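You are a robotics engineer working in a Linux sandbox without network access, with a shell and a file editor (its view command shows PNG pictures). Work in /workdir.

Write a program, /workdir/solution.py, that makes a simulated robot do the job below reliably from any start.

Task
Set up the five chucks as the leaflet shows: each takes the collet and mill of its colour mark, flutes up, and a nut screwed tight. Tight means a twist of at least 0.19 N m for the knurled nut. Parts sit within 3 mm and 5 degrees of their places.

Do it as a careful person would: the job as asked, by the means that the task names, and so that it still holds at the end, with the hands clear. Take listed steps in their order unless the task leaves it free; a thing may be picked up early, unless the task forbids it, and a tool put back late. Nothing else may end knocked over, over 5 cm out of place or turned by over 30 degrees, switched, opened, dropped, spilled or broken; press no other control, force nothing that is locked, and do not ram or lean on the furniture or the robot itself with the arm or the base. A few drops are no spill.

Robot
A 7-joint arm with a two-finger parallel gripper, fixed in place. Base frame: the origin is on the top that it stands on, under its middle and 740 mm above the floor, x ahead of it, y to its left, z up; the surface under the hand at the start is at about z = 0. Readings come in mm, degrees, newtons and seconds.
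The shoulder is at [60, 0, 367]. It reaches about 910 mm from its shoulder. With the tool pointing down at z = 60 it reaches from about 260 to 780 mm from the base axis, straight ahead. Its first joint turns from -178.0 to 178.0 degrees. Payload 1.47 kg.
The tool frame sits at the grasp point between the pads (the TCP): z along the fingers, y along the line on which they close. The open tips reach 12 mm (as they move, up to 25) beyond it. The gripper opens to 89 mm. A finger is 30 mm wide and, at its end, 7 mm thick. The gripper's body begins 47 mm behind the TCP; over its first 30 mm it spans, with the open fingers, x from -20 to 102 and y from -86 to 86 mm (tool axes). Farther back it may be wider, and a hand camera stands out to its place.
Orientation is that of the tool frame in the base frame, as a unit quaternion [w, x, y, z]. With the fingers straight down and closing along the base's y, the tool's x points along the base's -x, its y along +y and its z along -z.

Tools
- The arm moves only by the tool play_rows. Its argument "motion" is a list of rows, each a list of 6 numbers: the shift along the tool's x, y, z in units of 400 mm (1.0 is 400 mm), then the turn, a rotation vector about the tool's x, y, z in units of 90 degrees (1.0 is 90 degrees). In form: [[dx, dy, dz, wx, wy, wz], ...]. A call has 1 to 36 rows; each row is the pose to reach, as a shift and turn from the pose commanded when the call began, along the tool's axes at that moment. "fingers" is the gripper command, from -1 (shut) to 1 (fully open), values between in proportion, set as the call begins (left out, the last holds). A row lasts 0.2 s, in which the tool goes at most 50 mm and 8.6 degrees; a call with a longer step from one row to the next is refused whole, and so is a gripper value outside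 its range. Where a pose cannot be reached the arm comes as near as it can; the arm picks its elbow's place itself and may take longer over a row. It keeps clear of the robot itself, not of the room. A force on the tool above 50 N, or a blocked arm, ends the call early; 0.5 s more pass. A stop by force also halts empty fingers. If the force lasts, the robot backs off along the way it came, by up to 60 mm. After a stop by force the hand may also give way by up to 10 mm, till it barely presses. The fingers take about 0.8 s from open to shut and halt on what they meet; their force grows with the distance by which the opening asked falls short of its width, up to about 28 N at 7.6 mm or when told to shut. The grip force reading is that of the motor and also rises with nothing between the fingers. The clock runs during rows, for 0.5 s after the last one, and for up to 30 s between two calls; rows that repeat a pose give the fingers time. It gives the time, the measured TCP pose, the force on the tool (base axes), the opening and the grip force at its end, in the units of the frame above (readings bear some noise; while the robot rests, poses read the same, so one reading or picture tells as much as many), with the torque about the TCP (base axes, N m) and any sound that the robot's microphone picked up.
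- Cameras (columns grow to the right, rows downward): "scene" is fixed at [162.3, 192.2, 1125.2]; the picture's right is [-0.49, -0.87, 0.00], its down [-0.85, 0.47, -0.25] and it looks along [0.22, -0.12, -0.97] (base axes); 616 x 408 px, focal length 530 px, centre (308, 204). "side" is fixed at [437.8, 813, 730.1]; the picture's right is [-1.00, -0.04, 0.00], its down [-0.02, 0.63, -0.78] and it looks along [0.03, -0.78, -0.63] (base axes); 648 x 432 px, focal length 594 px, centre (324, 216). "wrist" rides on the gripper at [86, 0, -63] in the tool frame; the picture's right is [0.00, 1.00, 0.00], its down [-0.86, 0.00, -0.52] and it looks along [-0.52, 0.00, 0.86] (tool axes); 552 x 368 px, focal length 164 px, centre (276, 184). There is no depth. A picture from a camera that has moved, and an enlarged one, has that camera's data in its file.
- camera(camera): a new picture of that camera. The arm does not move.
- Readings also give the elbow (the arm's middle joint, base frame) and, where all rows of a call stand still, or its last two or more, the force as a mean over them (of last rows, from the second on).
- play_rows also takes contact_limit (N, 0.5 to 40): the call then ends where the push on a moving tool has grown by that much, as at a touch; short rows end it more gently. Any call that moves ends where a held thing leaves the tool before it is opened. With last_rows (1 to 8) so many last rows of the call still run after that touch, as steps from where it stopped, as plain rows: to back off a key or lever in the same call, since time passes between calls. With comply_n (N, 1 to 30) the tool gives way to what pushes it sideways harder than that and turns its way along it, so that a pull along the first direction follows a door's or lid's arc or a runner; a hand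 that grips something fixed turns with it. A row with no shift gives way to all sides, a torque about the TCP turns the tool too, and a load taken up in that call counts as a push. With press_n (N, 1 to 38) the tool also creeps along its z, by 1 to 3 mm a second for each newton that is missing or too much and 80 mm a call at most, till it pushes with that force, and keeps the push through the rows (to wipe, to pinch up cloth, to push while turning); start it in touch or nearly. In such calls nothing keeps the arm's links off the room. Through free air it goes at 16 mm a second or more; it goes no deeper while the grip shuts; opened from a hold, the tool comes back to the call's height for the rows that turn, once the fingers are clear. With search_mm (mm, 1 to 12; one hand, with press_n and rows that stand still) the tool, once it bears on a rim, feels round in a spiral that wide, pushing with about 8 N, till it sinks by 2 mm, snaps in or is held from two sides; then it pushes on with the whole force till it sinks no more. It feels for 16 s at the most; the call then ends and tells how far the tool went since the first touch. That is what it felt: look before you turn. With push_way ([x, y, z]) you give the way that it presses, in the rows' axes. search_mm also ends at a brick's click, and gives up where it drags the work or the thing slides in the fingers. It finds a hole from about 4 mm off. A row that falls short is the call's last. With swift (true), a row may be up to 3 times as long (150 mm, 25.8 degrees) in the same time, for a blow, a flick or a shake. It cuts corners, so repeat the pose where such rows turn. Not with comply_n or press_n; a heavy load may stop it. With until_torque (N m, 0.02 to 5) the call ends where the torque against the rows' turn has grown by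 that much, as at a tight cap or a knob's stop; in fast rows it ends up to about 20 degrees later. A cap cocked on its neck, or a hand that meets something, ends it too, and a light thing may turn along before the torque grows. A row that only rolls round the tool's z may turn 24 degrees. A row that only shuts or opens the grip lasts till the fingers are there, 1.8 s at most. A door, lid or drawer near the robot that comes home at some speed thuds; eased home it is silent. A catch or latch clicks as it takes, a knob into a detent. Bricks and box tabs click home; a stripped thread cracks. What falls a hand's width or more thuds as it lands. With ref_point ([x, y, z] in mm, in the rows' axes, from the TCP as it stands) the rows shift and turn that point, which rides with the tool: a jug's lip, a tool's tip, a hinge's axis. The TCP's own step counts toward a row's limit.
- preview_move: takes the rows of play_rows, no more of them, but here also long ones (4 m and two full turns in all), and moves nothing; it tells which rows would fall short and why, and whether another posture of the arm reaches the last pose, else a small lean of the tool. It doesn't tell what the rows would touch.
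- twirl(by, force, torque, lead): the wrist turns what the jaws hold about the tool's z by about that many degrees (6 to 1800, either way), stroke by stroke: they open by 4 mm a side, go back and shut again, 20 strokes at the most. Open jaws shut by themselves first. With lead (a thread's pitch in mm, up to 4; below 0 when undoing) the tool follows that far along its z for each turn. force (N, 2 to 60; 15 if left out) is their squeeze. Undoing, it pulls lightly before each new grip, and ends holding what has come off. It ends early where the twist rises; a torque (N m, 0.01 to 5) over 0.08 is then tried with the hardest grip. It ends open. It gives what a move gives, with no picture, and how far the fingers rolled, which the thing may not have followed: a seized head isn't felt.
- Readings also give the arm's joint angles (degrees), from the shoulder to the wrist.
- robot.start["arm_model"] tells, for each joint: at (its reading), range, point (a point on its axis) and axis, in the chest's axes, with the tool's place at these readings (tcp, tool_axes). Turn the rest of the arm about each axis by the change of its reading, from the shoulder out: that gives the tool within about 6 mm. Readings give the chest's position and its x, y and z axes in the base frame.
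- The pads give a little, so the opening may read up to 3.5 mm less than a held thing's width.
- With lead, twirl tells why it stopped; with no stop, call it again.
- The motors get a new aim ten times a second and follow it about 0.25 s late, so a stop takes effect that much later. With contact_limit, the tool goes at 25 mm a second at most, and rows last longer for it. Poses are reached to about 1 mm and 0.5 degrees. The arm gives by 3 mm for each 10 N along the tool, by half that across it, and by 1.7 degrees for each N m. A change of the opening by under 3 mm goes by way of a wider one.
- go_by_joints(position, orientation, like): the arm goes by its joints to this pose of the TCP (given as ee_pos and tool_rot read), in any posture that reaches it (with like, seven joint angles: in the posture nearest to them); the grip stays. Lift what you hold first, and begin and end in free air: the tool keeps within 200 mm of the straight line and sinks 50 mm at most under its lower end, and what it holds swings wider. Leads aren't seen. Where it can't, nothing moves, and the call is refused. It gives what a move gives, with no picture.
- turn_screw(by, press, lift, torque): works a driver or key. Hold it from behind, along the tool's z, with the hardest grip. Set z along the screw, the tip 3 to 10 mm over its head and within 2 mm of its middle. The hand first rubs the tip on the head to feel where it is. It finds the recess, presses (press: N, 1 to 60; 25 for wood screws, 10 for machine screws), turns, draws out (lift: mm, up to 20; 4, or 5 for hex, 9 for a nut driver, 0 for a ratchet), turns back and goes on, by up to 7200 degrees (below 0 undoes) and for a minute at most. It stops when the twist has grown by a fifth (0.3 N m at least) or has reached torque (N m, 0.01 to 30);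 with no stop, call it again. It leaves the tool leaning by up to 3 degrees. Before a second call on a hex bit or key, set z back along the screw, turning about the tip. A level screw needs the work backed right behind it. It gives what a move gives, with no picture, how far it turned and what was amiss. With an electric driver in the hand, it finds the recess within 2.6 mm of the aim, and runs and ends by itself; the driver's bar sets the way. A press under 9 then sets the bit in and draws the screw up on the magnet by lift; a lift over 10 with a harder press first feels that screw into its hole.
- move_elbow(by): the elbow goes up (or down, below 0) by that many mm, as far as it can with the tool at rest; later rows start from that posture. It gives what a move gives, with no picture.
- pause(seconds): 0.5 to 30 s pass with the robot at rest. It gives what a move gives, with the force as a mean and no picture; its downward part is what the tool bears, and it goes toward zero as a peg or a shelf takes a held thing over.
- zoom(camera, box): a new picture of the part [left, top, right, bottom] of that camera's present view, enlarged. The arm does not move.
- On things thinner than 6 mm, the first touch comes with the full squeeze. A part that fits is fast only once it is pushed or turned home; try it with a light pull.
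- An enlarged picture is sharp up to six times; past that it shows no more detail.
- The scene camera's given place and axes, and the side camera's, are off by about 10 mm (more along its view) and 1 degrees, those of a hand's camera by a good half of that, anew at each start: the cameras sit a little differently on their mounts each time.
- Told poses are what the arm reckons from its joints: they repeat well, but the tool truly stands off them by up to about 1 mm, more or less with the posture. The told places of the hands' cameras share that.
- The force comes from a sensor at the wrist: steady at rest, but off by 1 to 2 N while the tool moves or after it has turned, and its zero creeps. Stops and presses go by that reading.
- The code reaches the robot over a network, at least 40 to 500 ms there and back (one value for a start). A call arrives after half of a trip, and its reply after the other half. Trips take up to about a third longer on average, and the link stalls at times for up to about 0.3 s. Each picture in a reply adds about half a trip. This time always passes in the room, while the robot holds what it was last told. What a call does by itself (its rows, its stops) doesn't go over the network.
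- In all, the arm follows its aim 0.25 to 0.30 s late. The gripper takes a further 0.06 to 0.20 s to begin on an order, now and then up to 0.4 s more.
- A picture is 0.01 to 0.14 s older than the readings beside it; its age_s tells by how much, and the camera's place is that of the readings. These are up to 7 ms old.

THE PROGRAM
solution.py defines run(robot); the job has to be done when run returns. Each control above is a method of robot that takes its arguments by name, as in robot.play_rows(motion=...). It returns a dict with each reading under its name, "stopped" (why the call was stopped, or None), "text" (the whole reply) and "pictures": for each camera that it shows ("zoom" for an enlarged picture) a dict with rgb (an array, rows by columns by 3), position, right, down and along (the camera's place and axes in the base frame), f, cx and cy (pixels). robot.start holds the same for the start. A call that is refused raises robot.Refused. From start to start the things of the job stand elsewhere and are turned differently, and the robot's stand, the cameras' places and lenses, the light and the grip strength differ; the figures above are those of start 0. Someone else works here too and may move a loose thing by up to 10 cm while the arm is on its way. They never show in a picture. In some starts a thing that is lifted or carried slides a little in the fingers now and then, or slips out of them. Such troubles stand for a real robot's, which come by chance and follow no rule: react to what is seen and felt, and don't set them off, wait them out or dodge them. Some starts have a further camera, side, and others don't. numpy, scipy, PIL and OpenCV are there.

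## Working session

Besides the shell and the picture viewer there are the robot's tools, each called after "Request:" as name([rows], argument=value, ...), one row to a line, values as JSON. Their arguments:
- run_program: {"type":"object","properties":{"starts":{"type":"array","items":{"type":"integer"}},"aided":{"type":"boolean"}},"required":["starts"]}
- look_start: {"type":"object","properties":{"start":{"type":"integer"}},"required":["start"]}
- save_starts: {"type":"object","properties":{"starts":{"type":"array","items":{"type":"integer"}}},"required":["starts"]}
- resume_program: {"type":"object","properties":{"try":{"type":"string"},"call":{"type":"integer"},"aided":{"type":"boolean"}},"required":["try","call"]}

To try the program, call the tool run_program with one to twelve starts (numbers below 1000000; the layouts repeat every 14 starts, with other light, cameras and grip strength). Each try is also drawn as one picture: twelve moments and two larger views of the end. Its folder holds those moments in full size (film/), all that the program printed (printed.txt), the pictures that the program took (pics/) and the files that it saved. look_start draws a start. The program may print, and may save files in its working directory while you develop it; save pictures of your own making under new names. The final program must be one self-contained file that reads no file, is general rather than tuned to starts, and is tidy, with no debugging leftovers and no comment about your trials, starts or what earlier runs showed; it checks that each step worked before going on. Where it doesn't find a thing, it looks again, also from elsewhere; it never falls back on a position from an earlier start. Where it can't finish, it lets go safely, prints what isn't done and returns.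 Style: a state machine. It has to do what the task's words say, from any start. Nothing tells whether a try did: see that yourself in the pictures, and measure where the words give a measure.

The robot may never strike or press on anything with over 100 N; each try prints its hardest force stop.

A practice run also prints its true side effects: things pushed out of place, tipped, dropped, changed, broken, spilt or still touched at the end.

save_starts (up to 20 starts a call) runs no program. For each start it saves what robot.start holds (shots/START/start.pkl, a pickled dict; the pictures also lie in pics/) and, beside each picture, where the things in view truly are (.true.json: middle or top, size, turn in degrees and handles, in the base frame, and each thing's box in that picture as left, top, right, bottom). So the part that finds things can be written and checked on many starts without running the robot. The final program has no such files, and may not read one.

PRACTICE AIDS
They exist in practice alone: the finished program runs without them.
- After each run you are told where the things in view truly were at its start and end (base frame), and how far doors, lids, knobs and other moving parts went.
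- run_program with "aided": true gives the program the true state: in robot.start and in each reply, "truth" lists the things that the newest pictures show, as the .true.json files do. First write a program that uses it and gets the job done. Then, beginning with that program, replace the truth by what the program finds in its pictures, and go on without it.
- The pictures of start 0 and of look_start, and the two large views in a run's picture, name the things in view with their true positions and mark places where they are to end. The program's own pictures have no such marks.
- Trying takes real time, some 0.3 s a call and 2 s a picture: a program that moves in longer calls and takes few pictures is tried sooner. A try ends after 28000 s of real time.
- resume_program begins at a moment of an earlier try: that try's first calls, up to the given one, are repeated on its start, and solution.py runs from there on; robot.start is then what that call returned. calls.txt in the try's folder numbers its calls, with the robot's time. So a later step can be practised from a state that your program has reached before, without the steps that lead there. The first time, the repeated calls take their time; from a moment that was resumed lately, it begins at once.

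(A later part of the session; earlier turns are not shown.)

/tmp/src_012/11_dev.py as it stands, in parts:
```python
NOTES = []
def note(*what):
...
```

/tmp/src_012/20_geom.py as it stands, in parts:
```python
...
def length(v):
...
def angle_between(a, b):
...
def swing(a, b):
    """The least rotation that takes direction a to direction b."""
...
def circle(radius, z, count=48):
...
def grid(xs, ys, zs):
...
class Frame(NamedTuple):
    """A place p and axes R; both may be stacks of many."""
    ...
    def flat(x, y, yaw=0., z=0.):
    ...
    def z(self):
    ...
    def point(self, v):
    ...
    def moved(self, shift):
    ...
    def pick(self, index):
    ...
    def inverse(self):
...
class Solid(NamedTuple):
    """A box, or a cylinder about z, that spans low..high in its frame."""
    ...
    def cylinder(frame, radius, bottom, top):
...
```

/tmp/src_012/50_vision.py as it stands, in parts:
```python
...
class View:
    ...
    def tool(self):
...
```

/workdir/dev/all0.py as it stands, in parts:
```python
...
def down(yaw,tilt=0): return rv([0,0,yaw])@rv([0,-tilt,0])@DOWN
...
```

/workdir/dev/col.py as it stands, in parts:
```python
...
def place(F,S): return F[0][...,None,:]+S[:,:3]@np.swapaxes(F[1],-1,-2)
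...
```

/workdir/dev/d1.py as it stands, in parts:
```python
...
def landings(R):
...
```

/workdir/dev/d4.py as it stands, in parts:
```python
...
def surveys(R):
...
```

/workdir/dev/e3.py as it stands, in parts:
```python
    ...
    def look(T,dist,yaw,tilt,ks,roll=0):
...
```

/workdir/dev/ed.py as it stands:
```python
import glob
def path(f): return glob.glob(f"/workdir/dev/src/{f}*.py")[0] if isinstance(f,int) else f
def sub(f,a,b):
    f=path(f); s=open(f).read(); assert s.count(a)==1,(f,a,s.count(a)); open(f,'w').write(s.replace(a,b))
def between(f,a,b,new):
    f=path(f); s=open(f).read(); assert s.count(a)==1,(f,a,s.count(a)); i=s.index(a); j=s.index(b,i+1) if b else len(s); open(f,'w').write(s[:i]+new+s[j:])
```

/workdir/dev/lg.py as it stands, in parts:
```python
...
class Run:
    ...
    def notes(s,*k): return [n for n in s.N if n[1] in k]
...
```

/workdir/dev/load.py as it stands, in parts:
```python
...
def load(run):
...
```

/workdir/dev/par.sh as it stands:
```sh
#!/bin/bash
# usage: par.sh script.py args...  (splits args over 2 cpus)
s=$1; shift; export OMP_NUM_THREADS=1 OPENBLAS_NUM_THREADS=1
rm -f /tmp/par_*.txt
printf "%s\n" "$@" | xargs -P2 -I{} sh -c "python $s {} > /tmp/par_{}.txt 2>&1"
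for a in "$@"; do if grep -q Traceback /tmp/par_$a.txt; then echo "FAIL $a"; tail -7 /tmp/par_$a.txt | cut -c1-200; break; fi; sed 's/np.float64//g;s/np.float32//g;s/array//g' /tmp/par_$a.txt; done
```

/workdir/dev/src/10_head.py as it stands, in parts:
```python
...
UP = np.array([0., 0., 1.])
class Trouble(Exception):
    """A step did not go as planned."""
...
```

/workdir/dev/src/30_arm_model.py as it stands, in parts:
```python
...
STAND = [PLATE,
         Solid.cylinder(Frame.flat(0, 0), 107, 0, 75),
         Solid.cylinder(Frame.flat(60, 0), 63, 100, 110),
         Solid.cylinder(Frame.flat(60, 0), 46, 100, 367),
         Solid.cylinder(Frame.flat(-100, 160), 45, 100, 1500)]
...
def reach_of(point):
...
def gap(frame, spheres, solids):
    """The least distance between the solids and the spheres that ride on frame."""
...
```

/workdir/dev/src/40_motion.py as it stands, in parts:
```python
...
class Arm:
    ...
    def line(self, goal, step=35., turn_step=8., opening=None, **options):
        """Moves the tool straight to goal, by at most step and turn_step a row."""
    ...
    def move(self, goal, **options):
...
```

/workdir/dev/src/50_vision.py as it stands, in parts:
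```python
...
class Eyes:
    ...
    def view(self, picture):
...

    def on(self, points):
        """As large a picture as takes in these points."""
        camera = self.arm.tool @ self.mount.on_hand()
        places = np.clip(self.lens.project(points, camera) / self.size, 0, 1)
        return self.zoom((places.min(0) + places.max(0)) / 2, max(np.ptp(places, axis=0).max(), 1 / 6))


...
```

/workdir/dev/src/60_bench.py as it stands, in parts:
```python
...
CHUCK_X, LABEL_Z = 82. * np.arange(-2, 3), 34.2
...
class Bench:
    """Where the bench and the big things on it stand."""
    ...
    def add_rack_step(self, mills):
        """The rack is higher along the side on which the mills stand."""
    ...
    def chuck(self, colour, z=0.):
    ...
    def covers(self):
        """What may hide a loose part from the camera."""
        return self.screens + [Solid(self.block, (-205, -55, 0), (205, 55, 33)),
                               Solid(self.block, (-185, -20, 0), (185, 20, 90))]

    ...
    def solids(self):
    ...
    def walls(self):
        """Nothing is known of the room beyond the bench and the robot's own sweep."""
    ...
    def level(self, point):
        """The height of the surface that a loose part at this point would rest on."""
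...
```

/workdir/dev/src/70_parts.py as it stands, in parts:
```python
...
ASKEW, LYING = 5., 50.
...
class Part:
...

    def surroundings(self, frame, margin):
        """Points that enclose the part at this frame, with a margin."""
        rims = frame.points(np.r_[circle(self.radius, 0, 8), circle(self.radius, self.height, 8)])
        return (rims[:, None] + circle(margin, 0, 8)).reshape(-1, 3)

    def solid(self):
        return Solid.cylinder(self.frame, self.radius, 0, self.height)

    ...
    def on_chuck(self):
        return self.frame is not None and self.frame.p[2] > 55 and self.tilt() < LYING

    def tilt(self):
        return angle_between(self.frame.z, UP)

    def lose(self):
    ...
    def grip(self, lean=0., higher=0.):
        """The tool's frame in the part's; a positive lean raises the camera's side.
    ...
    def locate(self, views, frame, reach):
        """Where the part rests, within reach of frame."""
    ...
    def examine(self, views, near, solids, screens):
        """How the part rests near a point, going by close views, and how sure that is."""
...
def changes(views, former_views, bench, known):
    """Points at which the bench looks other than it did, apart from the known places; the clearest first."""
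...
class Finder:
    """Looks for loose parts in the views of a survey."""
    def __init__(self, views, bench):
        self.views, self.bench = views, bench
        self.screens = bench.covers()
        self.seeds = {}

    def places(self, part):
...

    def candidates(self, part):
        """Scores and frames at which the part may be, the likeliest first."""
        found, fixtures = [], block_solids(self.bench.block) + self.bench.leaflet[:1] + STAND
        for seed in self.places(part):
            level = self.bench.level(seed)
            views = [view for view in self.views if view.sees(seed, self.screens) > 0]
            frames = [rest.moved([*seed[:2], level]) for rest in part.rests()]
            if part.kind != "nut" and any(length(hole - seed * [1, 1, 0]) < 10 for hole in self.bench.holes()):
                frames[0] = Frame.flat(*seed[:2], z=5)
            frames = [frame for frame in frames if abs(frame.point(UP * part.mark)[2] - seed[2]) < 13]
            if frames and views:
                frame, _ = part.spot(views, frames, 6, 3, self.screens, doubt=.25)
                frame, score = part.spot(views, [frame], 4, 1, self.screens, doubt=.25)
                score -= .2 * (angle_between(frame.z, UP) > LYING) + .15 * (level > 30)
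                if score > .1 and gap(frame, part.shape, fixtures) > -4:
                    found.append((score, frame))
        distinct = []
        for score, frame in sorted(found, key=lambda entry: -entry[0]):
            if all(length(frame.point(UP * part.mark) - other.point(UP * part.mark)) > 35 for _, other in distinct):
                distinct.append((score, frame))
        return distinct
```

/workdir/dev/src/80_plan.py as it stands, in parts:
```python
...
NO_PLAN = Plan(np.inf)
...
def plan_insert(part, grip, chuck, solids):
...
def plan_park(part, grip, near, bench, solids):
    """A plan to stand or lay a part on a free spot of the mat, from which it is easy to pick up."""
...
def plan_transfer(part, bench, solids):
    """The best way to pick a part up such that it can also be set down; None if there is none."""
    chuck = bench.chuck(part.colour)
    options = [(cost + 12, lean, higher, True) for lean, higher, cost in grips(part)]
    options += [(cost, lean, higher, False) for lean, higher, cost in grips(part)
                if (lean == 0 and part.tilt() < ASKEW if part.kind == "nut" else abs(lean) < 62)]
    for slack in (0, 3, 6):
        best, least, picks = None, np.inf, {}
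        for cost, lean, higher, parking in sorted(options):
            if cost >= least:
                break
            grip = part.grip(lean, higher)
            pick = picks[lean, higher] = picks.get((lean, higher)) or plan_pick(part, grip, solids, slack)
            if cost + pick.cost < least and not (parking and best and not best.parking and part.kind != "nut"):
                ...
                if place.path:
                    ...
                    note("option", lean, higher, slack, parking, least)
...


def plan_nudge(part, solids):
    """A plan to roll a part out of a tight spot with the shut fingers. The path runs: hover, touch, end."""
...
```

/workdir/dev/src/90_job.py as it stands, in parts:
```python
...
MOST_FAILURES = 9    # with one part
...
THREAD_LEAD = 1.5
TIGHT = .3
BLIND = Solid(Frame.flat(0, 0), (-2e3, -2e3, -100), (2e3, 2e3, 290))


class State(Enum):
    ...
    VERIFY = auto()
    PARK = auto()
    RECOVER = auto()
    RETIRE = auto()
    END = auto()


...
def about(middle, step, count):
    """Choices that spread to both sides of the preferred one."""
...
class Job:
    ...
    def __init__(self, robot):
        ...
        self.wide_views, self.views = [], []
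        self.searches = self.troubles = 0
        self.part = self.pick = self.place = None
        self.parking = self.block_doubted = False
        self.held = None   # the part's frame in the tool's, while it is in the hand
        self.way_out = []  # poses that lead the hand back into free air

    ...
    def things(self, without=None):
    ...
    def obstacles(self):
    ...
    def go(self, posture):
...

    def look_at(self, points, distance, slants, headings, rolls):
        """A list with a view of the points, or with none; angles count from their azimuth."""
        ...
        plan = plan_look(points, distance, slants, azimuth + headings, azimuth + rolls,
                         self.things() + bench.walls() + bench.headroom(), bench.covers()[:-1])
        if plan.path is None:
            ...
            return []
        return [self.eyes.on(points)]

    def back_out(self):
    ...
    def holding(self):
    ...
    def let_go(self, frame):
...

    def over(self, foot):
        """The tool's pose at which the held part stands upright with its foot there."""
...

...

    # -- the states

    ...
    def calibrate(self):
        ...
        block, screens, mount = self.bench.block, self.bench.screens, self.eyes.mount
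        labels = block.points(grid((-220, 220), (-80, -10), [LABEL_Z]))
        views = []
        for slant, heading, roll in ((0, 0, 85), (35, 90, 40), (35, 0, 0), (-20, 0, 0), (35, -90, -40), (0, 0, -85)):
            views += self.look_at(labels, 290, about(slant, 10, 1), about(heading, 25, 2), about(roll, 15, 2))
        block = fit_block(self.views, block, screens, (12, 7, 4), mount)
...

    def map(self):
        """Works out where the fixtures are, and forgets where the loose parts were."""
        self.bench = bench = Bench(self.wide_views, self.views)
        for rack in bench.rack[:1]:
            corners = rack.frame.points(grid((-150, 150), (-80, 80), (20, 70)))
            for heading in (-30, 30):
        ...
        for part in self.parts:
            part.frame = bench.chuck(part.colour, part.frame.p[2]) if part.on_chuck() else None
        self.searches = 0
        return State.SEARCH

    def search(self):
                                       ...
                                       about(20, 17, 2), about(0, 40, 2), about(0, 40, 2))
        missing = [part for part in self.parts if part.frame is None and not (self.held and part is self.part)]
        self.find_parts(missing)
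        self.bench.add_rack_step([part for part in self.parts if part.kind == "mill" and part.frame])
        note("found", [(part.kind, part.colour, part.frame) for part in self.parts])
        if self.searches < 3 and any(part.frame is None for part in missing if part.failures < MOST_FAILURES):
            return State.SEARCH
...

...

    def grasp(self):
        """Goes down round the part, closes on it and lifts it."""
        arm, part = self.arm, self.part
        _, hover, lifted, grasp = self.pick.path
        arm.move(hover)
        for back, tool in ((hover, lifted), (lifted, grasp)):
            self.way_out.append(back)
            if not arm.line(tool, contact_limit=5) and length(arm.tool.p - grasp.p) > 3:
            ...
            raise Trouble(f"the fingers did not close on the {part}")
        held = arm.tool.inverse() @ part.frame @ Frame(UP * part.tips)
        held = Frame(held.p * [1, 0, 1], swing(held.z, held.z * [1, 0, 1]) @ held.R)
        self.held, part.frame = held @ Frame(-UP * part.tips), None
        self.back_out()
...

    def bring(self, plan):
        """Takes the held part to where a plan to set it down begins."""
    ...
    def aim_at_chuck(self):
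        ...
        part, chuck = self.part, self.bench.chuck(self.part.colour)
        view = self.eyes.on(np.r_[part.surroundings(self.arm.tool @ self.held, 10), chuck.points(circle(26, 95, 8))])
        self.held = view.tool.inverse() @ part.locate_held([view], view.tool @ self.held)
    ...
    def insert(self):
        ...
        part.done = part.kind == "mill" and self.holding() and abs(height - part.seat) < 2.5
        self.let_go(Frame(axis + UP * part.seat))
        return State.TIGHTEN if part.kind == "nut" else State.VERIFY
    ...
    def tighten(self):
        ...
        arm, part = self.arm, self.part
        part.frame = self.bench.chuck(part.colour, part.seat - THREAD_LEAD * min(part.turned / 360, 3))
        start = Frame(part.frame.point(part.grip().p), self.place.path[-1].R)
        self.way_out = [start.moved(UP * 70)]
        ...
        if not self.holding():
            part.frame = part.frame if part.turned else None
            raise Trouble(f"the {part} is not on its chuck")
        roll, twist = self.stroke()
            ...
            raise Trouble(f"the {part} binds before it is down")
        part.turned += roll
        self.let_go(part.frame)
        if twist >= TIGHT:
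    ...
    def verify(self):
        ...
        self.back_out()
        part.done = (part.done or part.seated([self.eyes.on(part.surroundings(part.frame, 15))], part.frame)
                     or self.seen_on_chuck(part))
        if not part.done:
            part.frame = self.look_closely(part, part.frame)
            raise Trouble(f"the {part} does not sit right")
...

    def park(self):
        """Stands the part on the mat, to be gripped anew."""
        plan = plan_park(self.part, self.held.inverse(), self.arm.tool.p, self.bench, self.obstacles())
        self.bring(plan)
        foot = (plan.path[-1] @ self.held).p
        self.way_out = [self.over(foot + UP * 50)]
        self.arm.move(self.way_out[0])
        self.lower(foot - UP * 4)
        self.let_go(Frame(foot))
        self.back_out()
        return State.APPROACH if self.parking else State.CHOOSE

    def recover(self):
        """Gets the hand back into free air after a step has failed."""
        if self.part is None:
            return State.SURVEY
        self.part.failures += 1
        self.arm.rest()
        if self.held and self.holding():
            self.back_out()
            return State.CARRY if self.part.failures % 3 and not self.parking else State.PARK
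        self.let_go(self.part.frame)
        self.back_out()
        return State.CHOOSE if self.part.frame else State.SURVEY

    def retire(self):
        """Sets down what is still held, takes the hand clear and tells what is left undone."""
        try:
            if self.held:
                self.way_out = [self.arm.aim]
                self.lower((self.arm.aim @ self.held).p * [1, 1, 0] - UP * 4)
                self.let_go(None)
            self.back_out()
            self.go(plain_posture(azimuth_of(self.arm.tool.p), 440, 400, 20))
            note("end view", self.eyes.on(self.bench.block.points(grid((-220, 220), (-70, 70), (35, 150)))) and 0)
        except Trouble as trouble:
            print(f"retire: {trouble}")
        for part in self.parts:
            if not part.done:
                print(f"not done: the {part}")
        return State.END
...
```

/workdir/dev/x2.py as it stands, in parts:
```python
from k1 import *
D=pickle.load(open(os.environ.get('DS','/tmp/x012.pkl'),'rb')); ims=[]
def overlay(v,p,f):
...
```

```bash
cd /workdir/dev; python - <<'E'
from ed import *
sub(50,'''    def on(self, points):
        """As large a picture as takes in these points."""
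''','''    def on(self, points, margin=0.):
        """As large a picture as takes in these points, with a margin round them."""
        points = (points[:, None] + circle(margin, 0, 8)).reshape(-1, 3)
''')
between(70,'    def surroundings','    def solid(','''    def rims(self, frame, margin=0.):
        """Points that enclose the part at this frame."""
        return frame.points(np.concatenate([circle(self.radius + margin, z, 8) for z in (-margin, self.height + margin)]))

''')
sub(70,'return angle_between(self.frame.z, UP)\n','return angle_between(self.frame.z, UP) if self.frame else 0.\n')
sub(70,'return self.frame is not None and self.frame.p[2] > 55','return self.frame.p[2] > 55')
sub(60,'''        return self.screens + [Solid(self.block, (-205, -55, 0), (205, 55, 33)),
                               Solid(self.block, (-185, -20, 0), (185, 20, 90))]''','''        chucks = [Solid.cylinder(self.block @ Frame.flat(x, 0), 20, 0, 90) for x in CHUCK_X]
        return self.screens + chucks + [Solid(self.block, (-207, -57, 0), (207, 57, 33))]''')
sub(80,'''    options = [(cost + 12,''','''    if not plan_insert(part, type(part)(part.colour).grip(), chuck, solids).path:
        raise Trouble(f"the hand cannot get at the {part.colour} chuck")
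    options = [(cost + 12,''')
sub(90,'    PARK = auto()\n','    PARK = auto()\n    NUDGE = auto()\n')
sub(90,'    RECOVER = auto()\n','    RECOVER = auto()\n    RECHECK = auto()\n')
sub(90,'TIGHT = .3\n','TIGHT = .3\nSURE, LIKELY = .95, .7  # of what a close look has found\n')
sub(90,'''        self.searches = self.troubles = 0
        self.part = self.pick = self.place = None
        self.parking = self.block_doubted = False
''','''        self.former_views, self.former_frames = [], {}  # of the last survey that found everything
        self.looks = []    # the part, the place, the frame found and its sureness, for each close look
        self.searches = self.troubles = 0
        self.part = self.pick = self.place = None
        self.parking = self.block_doubted = False
''')
sub(90,'def look_at(self, points, distance, slants, headings, rolls):','def look_at(self, points, distance, slants, headings, rolls, margin=0.):')
sub(90,'bench.covers()[:-1])','bench.covers() + bench.rack)')
sub(90,'return [self.eyes.on(points)]','return [self.eyes.on(points, margin)]')
between(90,'    def over(self','    # -- the states','''    def over(self, foot, axis=UP):
        """The tool's pose at which the held part has its foot there and points along the axis."""
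        axes = swing((self.arm.aim @ self.held).z, axis) @ self.arm.aim.R
        return Frame(foot - axes @ self.held.p, axes)

    def lower(self, foot, axis=UP):
        """Lowers the held part until it touches or its foot is there; gives the foot's height."""
        arm = self.arm
        if (arm.aim @ self.held).p[2] < foot[2] + 12 or arm.line(self.over(foot + UP * 10, axis), contact_limit=4):
            arm.line(self.over(foot, axis), step=1.5, contact_limit=4)
        return (arm.tool @ self.held).p[2]

    # -- finding the parts

    def seat(self, part):
        return self.bench.chuck(part.colour, part.seat - THREAD_LEAD * min(part.turned / 360, 3))

    def at_seat(self, part):
        return part.frame is not None and part.tilt() < ASKEW and length(part.frame.p - self.seat(part).p) < 3

    def vacant(self, part, frame):
        return gap(frame, part.shape, [other.solid() for other in self.parts if other.frame]) > -4

    def look_closely(self, part, near):
        """Looks for the part near a point from three sides, and takes a sure sighting as its place."""
        views = []
        for slants, heading in ((about(32, 7, 1), -80), (about(0, 15, 2), 0), (about(32, 7, 1), 80)):
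            views += self.look_at(near + circle(12, 4, 8), 210, slants, about(heading, 25, 2), about(0, 30, 3), 50)
        frame, sureness = part.examine(views, near, self.things(), self.bench.covers()) if views else (None, 0)
        self.looks.append((part, near, frame, sureness))
        if sureness > SURE:
            self.adopt(part, frame)

    def adopt(self, part, frame):
        part.frame = frame
        if self.at_seat(part):
            part.frame, part.done = self.seat(part), part.kind != "nut"
        elif any(length(other.frame.p - frame.p) < 15 for other in self.parts
                 if other.frame and other.kind == part.kind == "nut" and other is not part):
            part.frame = None

    def seen_on_chuck(self, part):
        mark = self.seat(part).points(circle(part.radius, part.mark, 8))
        views = self.look_at(mark, 220, about(26, 5, 1), about(0, 30, 3), about(0, 30, 3), 25)
        return bool(views) and part.seated(views, self.seat(part))

    def track_down(self, part, leads):
        """Looks closely where the part was, where the bench has changed and at the doubtful leads."""
        known = [other.rims(frame, 8) for other, former in self.former_frames.items()
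                 for frame in (former, other.frame) if frame and other.frame is not former]
        places = [part.last] if part.last is not None and part is not self.part else []
        places += changes(self.views, self.former_views, self.bench, known)[:self.searches + 1]
        places += [frame.point(UP * part.mark) for score, frame in leads if score > .35 / self.searches][:self.searches + 1]
        for near in places:
            if part.frame is None and all(length(near - look[1]) > 25 for look in self.looks if look[0] is part):
                self.look_closely(part, near)
        _, _, frame, sureness = max((look for look in self.looks if look[0] is part), key=itemgetter(3), default=[0] * 4)
        if part.frame is None and sureness > LIKELY:
            self.adopt(part, frame)

    def find_parts(self, missing):
        """Takes clear sightings as they are, and tracks the other parts down."""
        finder = Finder(self.views, self.bench)
        for part in missing:
            score, frame = next((lead for lead in finder.leads(part) if self.vacant(part, lead[1])), (0, None))
            note("lead", part.kind, part.colour, score, frame)
            if score > .55 and frame.z[2] > .99 and not part.failures:
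                part.frame = frame
        for part in missing:
            if part.frame is None:
                self.track_down(part, [lead for lead in finder.leads(part) if self.vacant(part, lead[1])])

''')
sub(90,'''grid((-220, 220), (-80, -10), [LABEL_Z]))''','''grid(CHUCK_X, [-48], [LABEL_Z]))''')
sub(90,'about(roll, 15, 2))','about(roll, 15, 2), 55)')
sub(90,'''        """Works out where the fixtures are, and forgets where the loose parts were."""
        self.bench = bench = Bench(self.wide_views, self.views)''','''        """Works out where the fixtures are, and which of the loose parts are still where they were."""
        seated = [part for part in self.parts if self.at_seat(part)]
        self.bench = bench = Bench(self.wide_views, self.views, self.bench)''')
sub(90,'(-80, 80), (20, 70)))','(-80, 80), (30, 70)))')
sub(90,'''            part.frame = bench.chuck(part.colour, part.frame.p[2]) if part.on_chuck() else None
        self.searches = 0
''','''            if part in seated:
                part.frame = self.seat(part)
            elif part.frame and part.score(self.views, part.frame, bench.covers(), doubt=.25) < .45:
                part.lose()
        self.searches, self.looks = 0, []
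''')
sub(90,'''        missing = [part for part in self.parts if part.frame is None and not (self.held and part is self.part)]''','''        missing = [part for part in self.waiting() if part.frame is None and not (self.held and part is self.part)]''')
sub(90,'add_rack_step([part for part','add_rack_step([part.frame.p for part')
between(90,'''        if self.searches < 3 and any''','''    def grasp(self)''','''        if all(part.frame for part in missing):
            self.former_views, self.former_frames = self.views, {part: part.frame for part in self.parts}
        elif self.searches < 3:
            return State.SEARCH
        return State.CARRY if self.held else State.CHOOSE

    def waiting(self):
        """The parts that are still to be set, leaving out the chucks that had to be given up."""
        given_up = {part.colour for part in self.parts if part.failures >= MOST_FAILURES and not part.done}
        return [part for part in self.parts if not part.done and part.colour not in given_up]

    def choose(self):
        """Takes the parts in the leaflet's order; one that keeps giving trouble waits for the others of its kind."""
        waiting = self.waiting()
        if not waiting:
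            return State.RETIRE
        due = [part for part in waiting if part.kind == waiting[0].kind]
        if not any(part.frame for part in due):
            for part in due:
                part.failures += 3
            return State.SURVEY
        self.part = min((part for part in due if part.frame),
                        key=lambda part: (part.failures // 2, -part.failures, abs(reach_of(part.frame.p) - 450)))
        return State.APPROACH

    def approach(self):
        """Plans the transfer, goes to the part and looks where it is now."""
        part, expected = self.part, self.part.frame
        if part.kind == "nut" and self.at_seat(part):
            return State.RESUME
        transfer = plan_transfer(part, self.bench, self.obstacles())
        note("plan", transfer)
        if transfer is None:
            return State.NUDGE
        self.arm.grip(transfer.opening)
        self.go(transfer.pick.posture)
        part.lose()
        part.frame = part.locate([self.eyes.on(part.rims(expected), 25)], expected, 15)
        shift = part.frame.point(UP * part.tips) - expected.point(UP * part.tips)
        if length(shift) > 8 or angle_between(part.frame.z, expected.z) > ASKEW:
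            if part.tilt() > LYING:
                part.lose()
            raise Trouble(f"the {part} rests otherwise than was thought")
        self.pick, self.parking = [tool.moved(shift) for tool in transfer.pick.path], transfer.parking
        return State.GRASP

''')
sub(90,'''        _, hover, lifted, grasp = self.pick.path
        arm.move(hover)''','''        _, hover, lifted, grasp = self.pick
        rest = part.frame
        part.lose()
        arm.move(hover)''')
sub(90,'''        held = arm.tool.inverse() @ part.frame @ Frame(UP * part.tips)''','''        held = arm.tool.inverse() @ rest @ Frame(UP * part.tips)''')
sub(90,'''        self.held, part.frame = held @ Frame(-UP * part.tips), None''','''        self.held = held @ Frame(-UP * part.tips)''')
sub(90,'np.r_[part.surroundings(self.arm.tool @ self.held, 10), chuck.points(circle(26, 95, 8))])','np.r_[part.rims(self.arm.tool @ self.held), chuck.points(circle(16, 95, 8))], 10)')
sub(90,'self.let_go(Frame(axis + UP * part.seat))','self.let_go(self.seat(part))')
sub(90,'''        part.frame = self.bench.chuck(part.colour, part.seat - THREAD_LEAD * min(part.turned / 360, 3))
''','')
sub(90,'''            part.frame = part.frame if part.turned else None
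''','''            if not part.turned:
                part.lose()
''')
sub(90,'''        part.turned += roll
        self.let_go(part.frame)''','''        part.turned += roll
        self.let_go(self.seat(part))''')
sub(90,'self.eyes.on(part.surroundings(part.frame, 15))','self.eyes.on(part.rims(part.frame), 15)')
sub(90,'part.frame = self.look_closely(part, part.frame)','part.lose()')
between(90,'    def park(self)','    def retire(self)','''    def park(self):
        """Stands or lays the part on the mat, to be gripped anew."""
        part = self.part
        plan = plan_park(part, self.held.inverse(), self.arm.tool.p, self.bench, self.obstacles())
        self.bring(plan)
        rest = plan.path[-1] @ self.held
        rest = rest.moved(-UP * part.rims(rest)[:, 2].min())
        self.way_out = [plan.path[1]]
        self.arm.move(plan.path[1])
        self.lower(rest.p - UP * 8, rest.z)
        self.let_go(self.arm.tool @ self.held if rest.z[2] < .9 else rest)
        self.back_out()
        part.parkings += 1
        if part.parkings > 2:
            raise Trouble(f"the {part} had to be set down again")
        return State.APPROACH if self.parking else State.CHOOSE

    def nudge(self):
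        """Rolls a part that the hand cannot get round toward free space, by stroking over its top."""
        arm, part = self.arm, self.part
        plan = plan_nudge(part, self.obstacles()) if part.tilt() > ASKEW or part.failures > 2 else NO_PLAN
        note("nudge", plan)
        if plan.path:
            hover, touch, end = plan.path
            arm.grip(0)
            self.go(plan.posture)
            for _ in range(3):
                self.way_out = [hover]
                if arm.line(touch.moved(UP * 5), contact_limit=3) and arm.line(touch.moved(-UP * 3), step=1, contact_limit=2):
                    break
                arm.line(arm.aim.moved(-UP))
                arm.line(arm.aim.moved(end.p - touch.p + UP), step=15)
                self.back_out()
        part.lose()
        raise Trouble(f"the hand cannot get round the {part}")

    def recover(self):
        """Gets the hand back into free air after a step has failed."""
        part = self.part
        if part is None:
            return State.SURVEY
        part.failures += 1
        self.arm.rest()
        if self.held and self.holding():
            self.back_out()
            return State.CARRY if part.failures % 3 and not self.parking else State.PARK
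        if self.held:
            below = (self.arm.tool @ self.held).point(UP * part.mark)[:2]
            part.last = np.r_[below, self.bench.level(below) + 30]
        self.let_go(part.frame)
        self.back_out()
        return State.CHOOSE if part.frame else State.RECHECK

    def recheck(self):
        """Looks for the part where it was lost; if it is not there, the bench is surveyed anew."""
        part = self.part
        if length((part.last - self.seat(part).p)[:2]) < 30 and self.seen_on_chuck(part):
            self.adopt(part, self.seat(part))
        else:
            self.look_closely(part, part.last)
        return State.CHOOSE if part.frame else State.SURVEY

''')
sub(70,'''        self.seeds = {}
''','''        self.seeds, self.found = {}, {}

    def leads(self, part):
        """Scores and frames at which the part may be, the likeliest first."""
        looks = part.kind, part.shades[0]
        if looks not in self.found:
            self.found[looks] = self.candidates(part)
        return self.found[looks]
''')
sub(70,'''    def candidates(self, part):
        """Scores and frames at which the part may be, the likeliest first."""
''','''    def candidates(self, part):
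''')
E
grep -n "surroundings\|on_chuck()" src/*.py
cat > w.py <<'E'
# plans a transfer for every landing, from the truth's place and the examined axis
from d4 import *
s=sys.argv[1]; R=Run(s); S=R.notes('state'); i1=[n[0] for n in S if n[2]=='MAP'][0]
B=Bench([R.view(k) for k in range(i1) if R.L[k]['name']=='camera'],[R.view(k) for k in range(i1) if R.L[k]['name']=='zoom'])
B.add_rack_step([x[2].p for x in R.notes('found')[0][2] if x[0]=='mill' and x[2]])
D=pickle.load(open('/tmp/x012.pkl','rb')); SV=surveys(R); prev=R.notes('found')[0][2]
for d in landings(R):
    p=KIND[d['kind']](d['col']); t=d['t']; f=[n for n in R.notes('found') if n[0]==d['j']][0][2]
    P=[]; known=[]
    for (k,c,fr),(_,_,old) in zip(f,prev):
        o=KIND[k](c); o.frame=fr; me=(k,c)==(p.kind,p.colour)
        if fr and not me: P.append(o.solid())
        if me or not (fr and old and length(fr.p-old.p)<4): known+=[o.rims(x,8) for x in (old,None if me else fr) if x and (me or k!='nut')]
    prev=f; j=[k for k,z in enumerate(SV) if z[0]>d['i']][0]; del NOTES[:]
    changes([R.view(k) for k in SV[j]],[R.view(k) for k in SV[j-1]],B,known)
    msg=[(int(length(n[2]-t['centre'])),round(float(n[3]),2)) for n in NOTES][:3]
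    th=B.solids()+STAND+P; ex=[x for x in D if x[0]==s and x[-1] and x[2:4]==(p.kind,p.colour) and length(np.subtract(x[-1]['centre'],t['centre']))<3]
    if ex: p.frame,su=p.examine([R.view(k) for k in ex[0][5]],np.array(t['centre']),th,B.covers()); msg+=['%.2f'%su,'e%.1f'%length(p.frame.point(UP*p.height/2)-t['centre']),round(p.tilt())]
    if t['tilt']==0: p.frame=Frame(np.array(t['centre'])-UP*p.height/2)
    if p.frame and not p.on_chuck():
        t0=time.time(); tr=plan_transfer(p,B,th+B.walls())
        msg+=[np.round(NOTES[-1][2:]).astype(int).tolist() if tr else 'nudge %.1f'%plan_nudge(p,th+B.walls()).cost,'%ds'%(time.time()-t0)]
    print(s[-3:],d['i'],p.kind,p.colour,t['tilt'],*msg)
E
time ./par.sh w.py 012_112 012_113 012_114 012_117 012_118 012_119
```

```text
src/80_plan.py:126:    lift = max(part.lift, part.entry + 8 - part.frame.p[2]) if part.on_chuck() else part.lift
112 109 collet white 82 (5, 0.54) (108, 0.47) (244, 0.43)
112 195 collet green 0 (29, 0.36) (94, 0.15) (64, 0.13)
112 322 mill red 90 (14, 0.56) (58, 0.23) (128, 0.09) 1.19 e0.8 90 [-60, 0, 0, 0, 10] 1s
112 396 mill blue 0 (37, 0.29) (61, 0.07) [0, 0, 0, 0, 0] 0s
112 502 mill yellow 90 (29, 0.27) (83, 0.15) (104, 0.14) 1.14 e1.5 90 [110, 0, 0, 1, 13] 1s
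112 737 mill red 90 (4, 0.18) (62, 0.08) (147, 0.05) 1.19 e1.1 90 [60, 0, 0, 0, 4] 0s
113 98 collet red 82 (8, 0.72) (110, 0.28) (86, 0.2) 1.16 e0.4 82 nudge 16.5 0s
113 162 collet yellow 82 (16, 0.62) (113, 0.27) (103, 0.16) 1.25 e0.7 82 [-44, 0, 0, 0, 12] 0s
113 230 collet green 0 (17, 0.37) (108, 0.21) (110, 0.13) 1.03 e0.9 0 [0, 0, 0, 0, 3] 0s
113 308 collet blue 82 (7, 0.75) (111, 0.39) (114, 0.32) 0.72 e43.8 82 [-62, 4, 0, 0, 14] 1s
113 388 collet yellow 82 1.21 e0.5 82 [-44, 0, 0, 0, 12] 1s
113 1049 mill white 96 (7, 0.66) (73, 0.32) (44, 0.26)
113 1158 nut yellow 0 (335, 0.68) (341, 0.44) (323, 0.25) 1.12 e1.0 0 [-30, 0, 0, 1, 22] 8s
114 95 collet yellow 0 (248, 0.32) (197, 0.23) (303, 0.16) 1.27 e1.5 0 [0, 0, 0, 0, 0] 0s
114 164 collet red 0 (28, 0.48) (66, 0.26) (171, 0.04)
114 233 collet white 82 (6, 0.64) (64, 0.23) (110, 0.2) 1.02 e1.7 82 [92, 4, 0, 1, 23] 1s
114 308 collet green 82 (22, 0.33) (99, 0.1) (166, 0.09) 1.11 e1.8 82 [44, 0, 0, 0, 2] 0s
114 534 mill blue 90 (12, 0.41) (101, 0.18) (100, 0.11) 1.25 e1.5 90 [-60, 0, 0, 0, 5] 0s
114 595 mill green 0 (19, 0.07) (85, 0.06) 0.67 e3.1 176 [10, 0, 0, 0, 2] 2s
114 660 mill white 0 (7, 0.2) (123, 0.13) (86, 0.08)
114 734 mill yellow 0 (82, 0.08) (17, 0.05) [0, 0, 0, 0, 1] 0s
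FAIL 012_117
Traceback (most recent call last):
  File "/workdir/dev/w.py", line 21, in <module>
    t0=time.time(); tr=plan_transfer(p,B,th+B.walls())
                       ~~~~~~~~~~~~~^^^^^^^^^^^^^^^^^^
  File "<string>", line 1661, in plan_transfer
lg.Trouble: the hand cannot get at the red chuck
real	1m37.479s
user	2m56.032s
sys	0m8.321s
```

```bash
cd /workdir/dev; wc -l src/*; cat mk.sh; cat src/80_plan.py
```

```text
    30 src/10_head.py
     5 src/11_dev.py
   122 src/20_geom.py
   170 src/30_arm_model.py
   183 src/40_motion.py
   306 src/50_vision.py
   247 src/60_bench.py
   393 src/70_parts.py
   255 src/80_plan.py
   525 src/90_job.py
  2236 total
#!/bin/bash
cd /workdir/dev; cat src/*.py rec.py "$@" > ../solution.py; python -c "
import ast;ast.parse(open('/workdir/solution.py').read())"; wc -l ../solution.py
# ---------------------------------------------------------------- planning

LEANS = (0, -10, 10, -20, 20, -30, 30, -38, 38, -45, 45, -52, 52)
FINGER_ROOM = 12.
MOST_ROLL = 148.
# Ways out from a grasp, each as a shift and a step back along the fingers.
BACKWARD = [(0, 0, 0, 60)]
UPWARD = [(0, 0, 45, 30), (0, 0, 80, 0)]
SIDEWAYS = [(*way, 0) for way in circle(60, 25, 8)]


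class Plan(NamedTuple):
    """A row of tool poses, and the posture in which to begin it."""
    cost: float
    path: list = None
    posture: np.ndarray = None
    stroke: float = 0.


class Transfer(NamedTuple):
    """How to pick a part up, and whether it is only to be parked for a better grip."""
    pick: Plan
    opening: float
    parking: bool


NO_PLAN = Plan(np.inf)
cost_of = attrgetter("cost")


def posture_cost(q):
    swivel = np.sin(np.radians(q[..., 1])) * np.sin(np.radians(q[..., 2]))
    stretch = np.maximum(52 - q[..., 3], 0)
    cramp = np.maximum(25 - joint_margin(q), 0)
    return ((swivel / .4) ** 2 + (q[..., 2] / 80) ** 2 + (q[..., 4] / 60) ** 2 + (q[..., 6] / 110) ** 4
            + (stretch / 6) ** 2 + (cramp / 10) ** 2)


def usable(q):
    return (joint_margin(q) > 8) & (q[..., 3] > 38) & (np.abs(q[..., 2]) < 115)


def crowding(gaps, least, ample):
    """A cost that grows as a gap shrinks from ample, and is endless under least."""
    return np.where(gaps < least, np.inf, 4 * (np.maximum(ample - gaps, 0) / (ample - least)) ** 2)


def hand_cost(tools, spheres, solids):
    """For each option, how closely the hand passes the solids in any of its poses."""
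    doubt = np.clip(-spheres[:, 2] - 72, 0, 6)
    centres = np.stack([tool.points(spheres[:, :3]) for tool in tools])
    middle = centres.mean((0, 1, 2))
    extent = length(centres - middle).max() + 60
    cost = np.zeros(centres.shape[1])
    for solid in solids:
        if solid.distance(middle) < extent:
            gaps = solid.distance(centres).min(0) - spheres[:, 3]
            cost += np.where(gaps.min(1) < 1, np.inf, 2 * crowding((gaps - doubt).min(1), -5, 14))
    return cost


def choose(tools, costs, solids, stroke=0.):
    """The best of several rows of tool poses, with a posture that can follow it.

    tools lists, for each step, the poses of all options. With a stroke, the last
    joint must be free to turn on by that much at the last step.
    """
    options = np.flatnonzero(np.isfinite(costs))
    rolls = np.arange(-MOST_ROLL, MOST_ROLL - stroke, 1.5)
    last = tools[-1].pick(options)
    qs = postures(Frame(last.p[:, None], last.R[:, None]), rolls).reshape(-1, 7)
    options = np.repeat(options, 4 * len(rolls))
    kept = np.flatnonzero(usable(qs))
    kept = kept[link_frames(qs[kept])[3].p[:, 2] > 290]
    kept = kept[::len(kept) // 3000 * 2 + 1]
    options, chain = options[kept], [qs[kept]]
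    for tool in tools[-2::-1]:
        chain.insert(0, nearest_posture(tool.pick(options), chain[0]))
    chain = np.stack(chain, 1)
    smooth = (length(np.diff(link_frames(chain)[3].p, axis=1)) < 170).all(1)
    cost = costs[options] + posture_cost(chain + np.eye(7)[6] * stroke / 2).max(1)
    order = np.flatnonzero(usable(chain).all(1) & smooth)
    order = order[np.argsort(cost[order])]
    turning = np.outer(np.arange(30, stroke + 1, 30), np.eye(7)[6])
    best = NO_PLAN
    for i in range(0, len(order), 150):
        batch = order[i:i + 150]
        if cost[batch[0]] >= best.cost:
            break
        frames = link_frames(np.concatenate([chain[batch], chain[batch, -1:] + turning], 1))
        total = cost[batch] + crowding(self_gap(frames).min(1), 2, 25) + crowding(arm_gap(frames, solids).min(1), 10, 40)
        k = batch[total.argmin()]
        if total.min() < best.cost:
            best = Plan(total.min(), [tool.pick(options[k]) for tool in tools], chain[k, 0], stroke)
    return best


def round_about(frame, grip, pitch):
    """The tool's poses for a grip on a part at frame, all round the part's axis."""
    angles = np.arange(0, 360, pitch)
    return frame @ Frame(np.zeros((len(angles), 3)), rot(2, angles)) @ grip


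def step_back(tools, grip):
    """A camera that looks down a standing part's axis is drawn back, to see the part's side too."""
    return tools.moved(-70 * unit(tools.z * [1, 1, 0]) * (np.minimum(grip.R[2, 0], tools.R[:, 2, :1]) > .25))


def lowest_tip(part, grip):
    """How far above a held part's foot the fingers end."""
    return grip.points(grid((-15, 15), [0], [tip_reach(2 * part.radius)]))[:, 2].min()


def plan_pick(part, grip, solids, slack=0):
    """The path runs: look, hover, lifted, grasp. Slack lets the hand pass that much closer."""
    width = 2 * part.radius
    empty = np.r_[hand_spheres(width + FINGER_ROOM - slack), finger_spheres(width)]
    laden = hand_spheres(width, part.spheres(grip.inverse()) - [0, 0, 0, 3])
    for spheres in (empty, laden):
        spheres[spheres[:, 2] < -30, 3] -= slack
    if part.tilt() > LYING:  # the fingertips may brush the ground
        solids = [solid._replace(frame=solid.frame.moved(-3 * UP)) for solid in solids]
    grasps = round_about(facing(part.frame, part.frame.p + [1, 0, 1e3]), grip, 3.75)
    level = np.abs(grasps.R[:, 2, 1]) < (.05 if part.tilt() > LYING else .3) + slack / 10
    free = np.flatnonzero(level & np.isfinite(hand_cost([grasps], empty, solids)))
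    lift = max(part.lift, part.entry + 8 - part.frame.p[2]) if part.on_chuck() else part.lift
    over = max(lift, part.height + 3 - lowest_tip(part, grip))
    best = NO_PLAN
    for extra, rise, exits in ((0, lift, BACKWARD), (1, lift, UPWARD), (3, over, SIDEWAYS)):
        if len(free) and extra + 4 < best.cost:
            grasp, exits = grasps.pick(np.repeat(free, len(exits))), np.tile(exits, (len(free), 1))
            lifted = grasp.moved(UP * rise)
            passed = [lifted.moved(share * (exits[:, :3] - grasp.z * exits[:, 3:])) for share in (0, .3, .6, 1)]
            look = step_back(passed[-1], grip)
            costs = extra + hand_cost([look, grasp] + passed, empty, solids) + hand_cost(passed, laden, solids) / 4
            best = min(best, choose([look, passed[-1], lifted, grasp], costs, solids), key=cost_of)
    return best


def plan_place(part, grip, target, rise, solids, strokes=(0,)):
    """The path runs: look, hover, release."""
    release = round_about(target, grip, 7.5)
    hover = release.moved(UP * rise)
    look = step_back(hover, grip)
    width = 2 * part.radius
    spheres = np.r_[hand_spheres(width + FINGER_ROOM - 2), finger_spheres(width)]
    best = NO_PLAN
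    for extra, stroke in enumerate(strokes):
        if extra < best.cost:
            poses = [look] + [release.moved(UP * rise * share) for share in (0, .3, .6, 1)]
            poses += [release @ Frame(UP * 4.5, rot(2, roll)) for roll in np.arange(0, stroke + 1, 7.5) if stroke]
            plan = choose([look, hover, release], extra + hand_cost(poses, spheres, solids), solids, stroke)
            best = min(best, plan, key=cost_of)
    return best


def release_height(part, grip):
    """The height of a part's foot at which the fingers let go of it over a chuck."""
    return part.seat if part.kind == "nut" else max(part.seat, part.entry + 2.5 - lowest_tip(part, grip))


def plan_insert(part, grip, chuck, solids):
    foot = release_height(part, grip)
    if foot > part.entry - 8:
        return NO_PLAN
    strokes = (240, 180, 120, 90, 60) if part.kind == "nut" else (0,)
    return plan_place(part, grip, chuck.moved(UP * foot), part.entry + 22 - foot, solids, strokes)


def plan_park(part, grip, near, bench, solids):
    """A plan to stand or lay a part on a free spot of the mat, from which it is easy to pick up."""
    places = spots(bench.top, 20, 15).reshape(-1, 3)
    others = [solid for solid in solids if solid is not bench.top]
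    room = np.min([distance_to(others, places), distance_to(others, places + UP * 90) - 20, bench.inset(places)], 0)
    cost = length(places - near) + 8 * np.maximum(90 - room, 0) + 5 * np.maximum(np.abs(reach_of(places) - 450) - 140, 0)
    parked = copy(part)
    upright = angle_between(-grip.z, UP) < 56 and lowest_tip(part, grip) > 1
    tilt, yaws, lean, short = (0, [0], 0, 0) if upright else (part.flat, (180, 135, 225, 90, 270), -45, 15)
    for _ in range(8):
        place = places[np.where(room > 50, cost, np.inf).argmin()] * [1, 1, 0]
        for yaw in yaws:
            parked.frame = part.rest(tilt, azimuth_of(place) + yaw).moved(place)
            plan = plan_place(part, grip, parked.frame.moved(UP * short), 50, solids)
            if plan.path and plan_pick(parked, parked.grip(lean), solids).path:
                return plan
        cost[length(places - place) < 90] = np.inf
    return NO_PLAN


def grips(part):
    """The leans and heights at which a part may be gripped, each with a cost."""
    tilt = part.tilt()
    for higher, slope in product(part.shifts, LEANS):
        cost = 3.7 * np.sqrt(abs(higher))
        if tilt < LYING:
            yield slope, higher, cost + (slope / 18) ** 2 + 2 * bool(slope)
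        else:
            yield from ((slope + lean, higher, cost + (slope / 40) ** 2) for lean in (-tilt, tilt) if abs(slope + lean) < 146)


def plan_transfer(part, bench, solids):
    """The best way to pick a part up such that it can also be set down; None if there is none."""
    chuck = bench.chuck(part.colour)
    if not plan_insert(part, type(part)(part.colour).grip(), chuck, solids).path:
        raise Trouble(f"the hand cannot get at the {part.colour} chuck")
    options = [(cost + 12, lean, higher, True) for lean, higher, cost in grips(part)]
    options += [(cost, lean, higher, False) for lean, higher, cost in grips(part)
                if (lean == 0 and part.tilt() < ASKEW if part.kind == "nut" else abs(lean) < 62)]
    for slack in (0, 3, 6):
        best, least, picks = None, np.inf, {}
        for cost, lean, higher, parking in sorted(options):
            if cost >= least:
                break
            grip = part.grip(lean, higher)
            pick = picks[lean, higher] = picks.get((lean, higher)) or plan_pick(part, grip, solids, slack)
            if cost + pick.cost < least and not (parking and best and not best.parking and part.kind != "nut"):
                place = plan_park(part, grip, part.frame.p, bench, solids) if parking else plan_insert(part, grip, chuck, solids)
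                if place.path:
                    best, least = Transfer(pick, 2 * part.radius + FINGER_ROOM - slack, parking), cost + pick.cost
                    note("option", lean, higher, slack, parking, least)
        if best:
            return best
    return None


def plan_nudge(part, solids):
    """A plan to roll a part out of a tight spot with the shut fingers. The path runs: hover, touch, end."""
    tilt = np.radians(part.tilt())
    over_mark = min(part.radius / (np.sin(tilt) + 1e-6), part.height - part.mark if np.cos(tilt) > .7 else np.inf,
                    part.mark if np.cos(tilt) < -.7 else np.inf)
    heading, roll, _ = grid(bearing(*part.frame.z[1::-1]) + np.arange(0, 360, 30), (0, 180), [0]).T
    ways, axes = rot(2, heading)[..., 0], rot(2, heading + roll) @ rot(0, 180)
    touch = part.frame.point(UP * part.mark) + UP * (over_mark + tip_reach(0)) + ways * max(16.2 - part.radius, 0)
    path = [Frame(touch + shift, axes) for shift in (UP * 50 + ways * 10, 0, ways * 30)]
    free = gap(part.frame.moved(ways * 25 + UP * 4), part.shape, solids) > 1
    costs = hand_cost([tool.moved(ways * 4) for tool in path], hand_spheres(0), solids)
    return choose(path, np.where(free, costs + 30 * np.abs(ways @ part.frame.z), np.inf), solids)


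def plan_look(points, distance, slants, headings, rolls, solids, screens):
    """A plan to aim the camera at the points, past the screens.

    Its line of sight is off the vertical by one of the slants, toward one of the
    headings; the camera's side of the hand is turned to one of the rolls.
    """
    slant, heading, roll = grid(slants, headings, rolls).T
    axes = rot(2, heading) @ rot(1, -slant) @ rot(2, roll - heading) @ rot(1, -20) @ rot(0, 180)
    tools = Frame(points.mean(0) - axes @ (WRIST_CAMERA.p + distance * rot(1, -20)[:, 2]), axes)
    eyes = tools.point(WRIST_CAMERA.p)[:, None]
    hidden = np.any([hides(screen, eyes, points) for screen in screens], 0).mean(1)
    costs = crowding(gap(tools, hand_spheres(WIDE), solids), 25, 60) + np.where(hidden > .7, np.inf, 20 * hidden)
    costs += ((slant - slants[0]) / 10) ** 2 + ((heading - headings[0]) / 25) ** 2 + ((roll - rolls[0]) / 20) ** 2
    return choose([tools], costs, solids)
```

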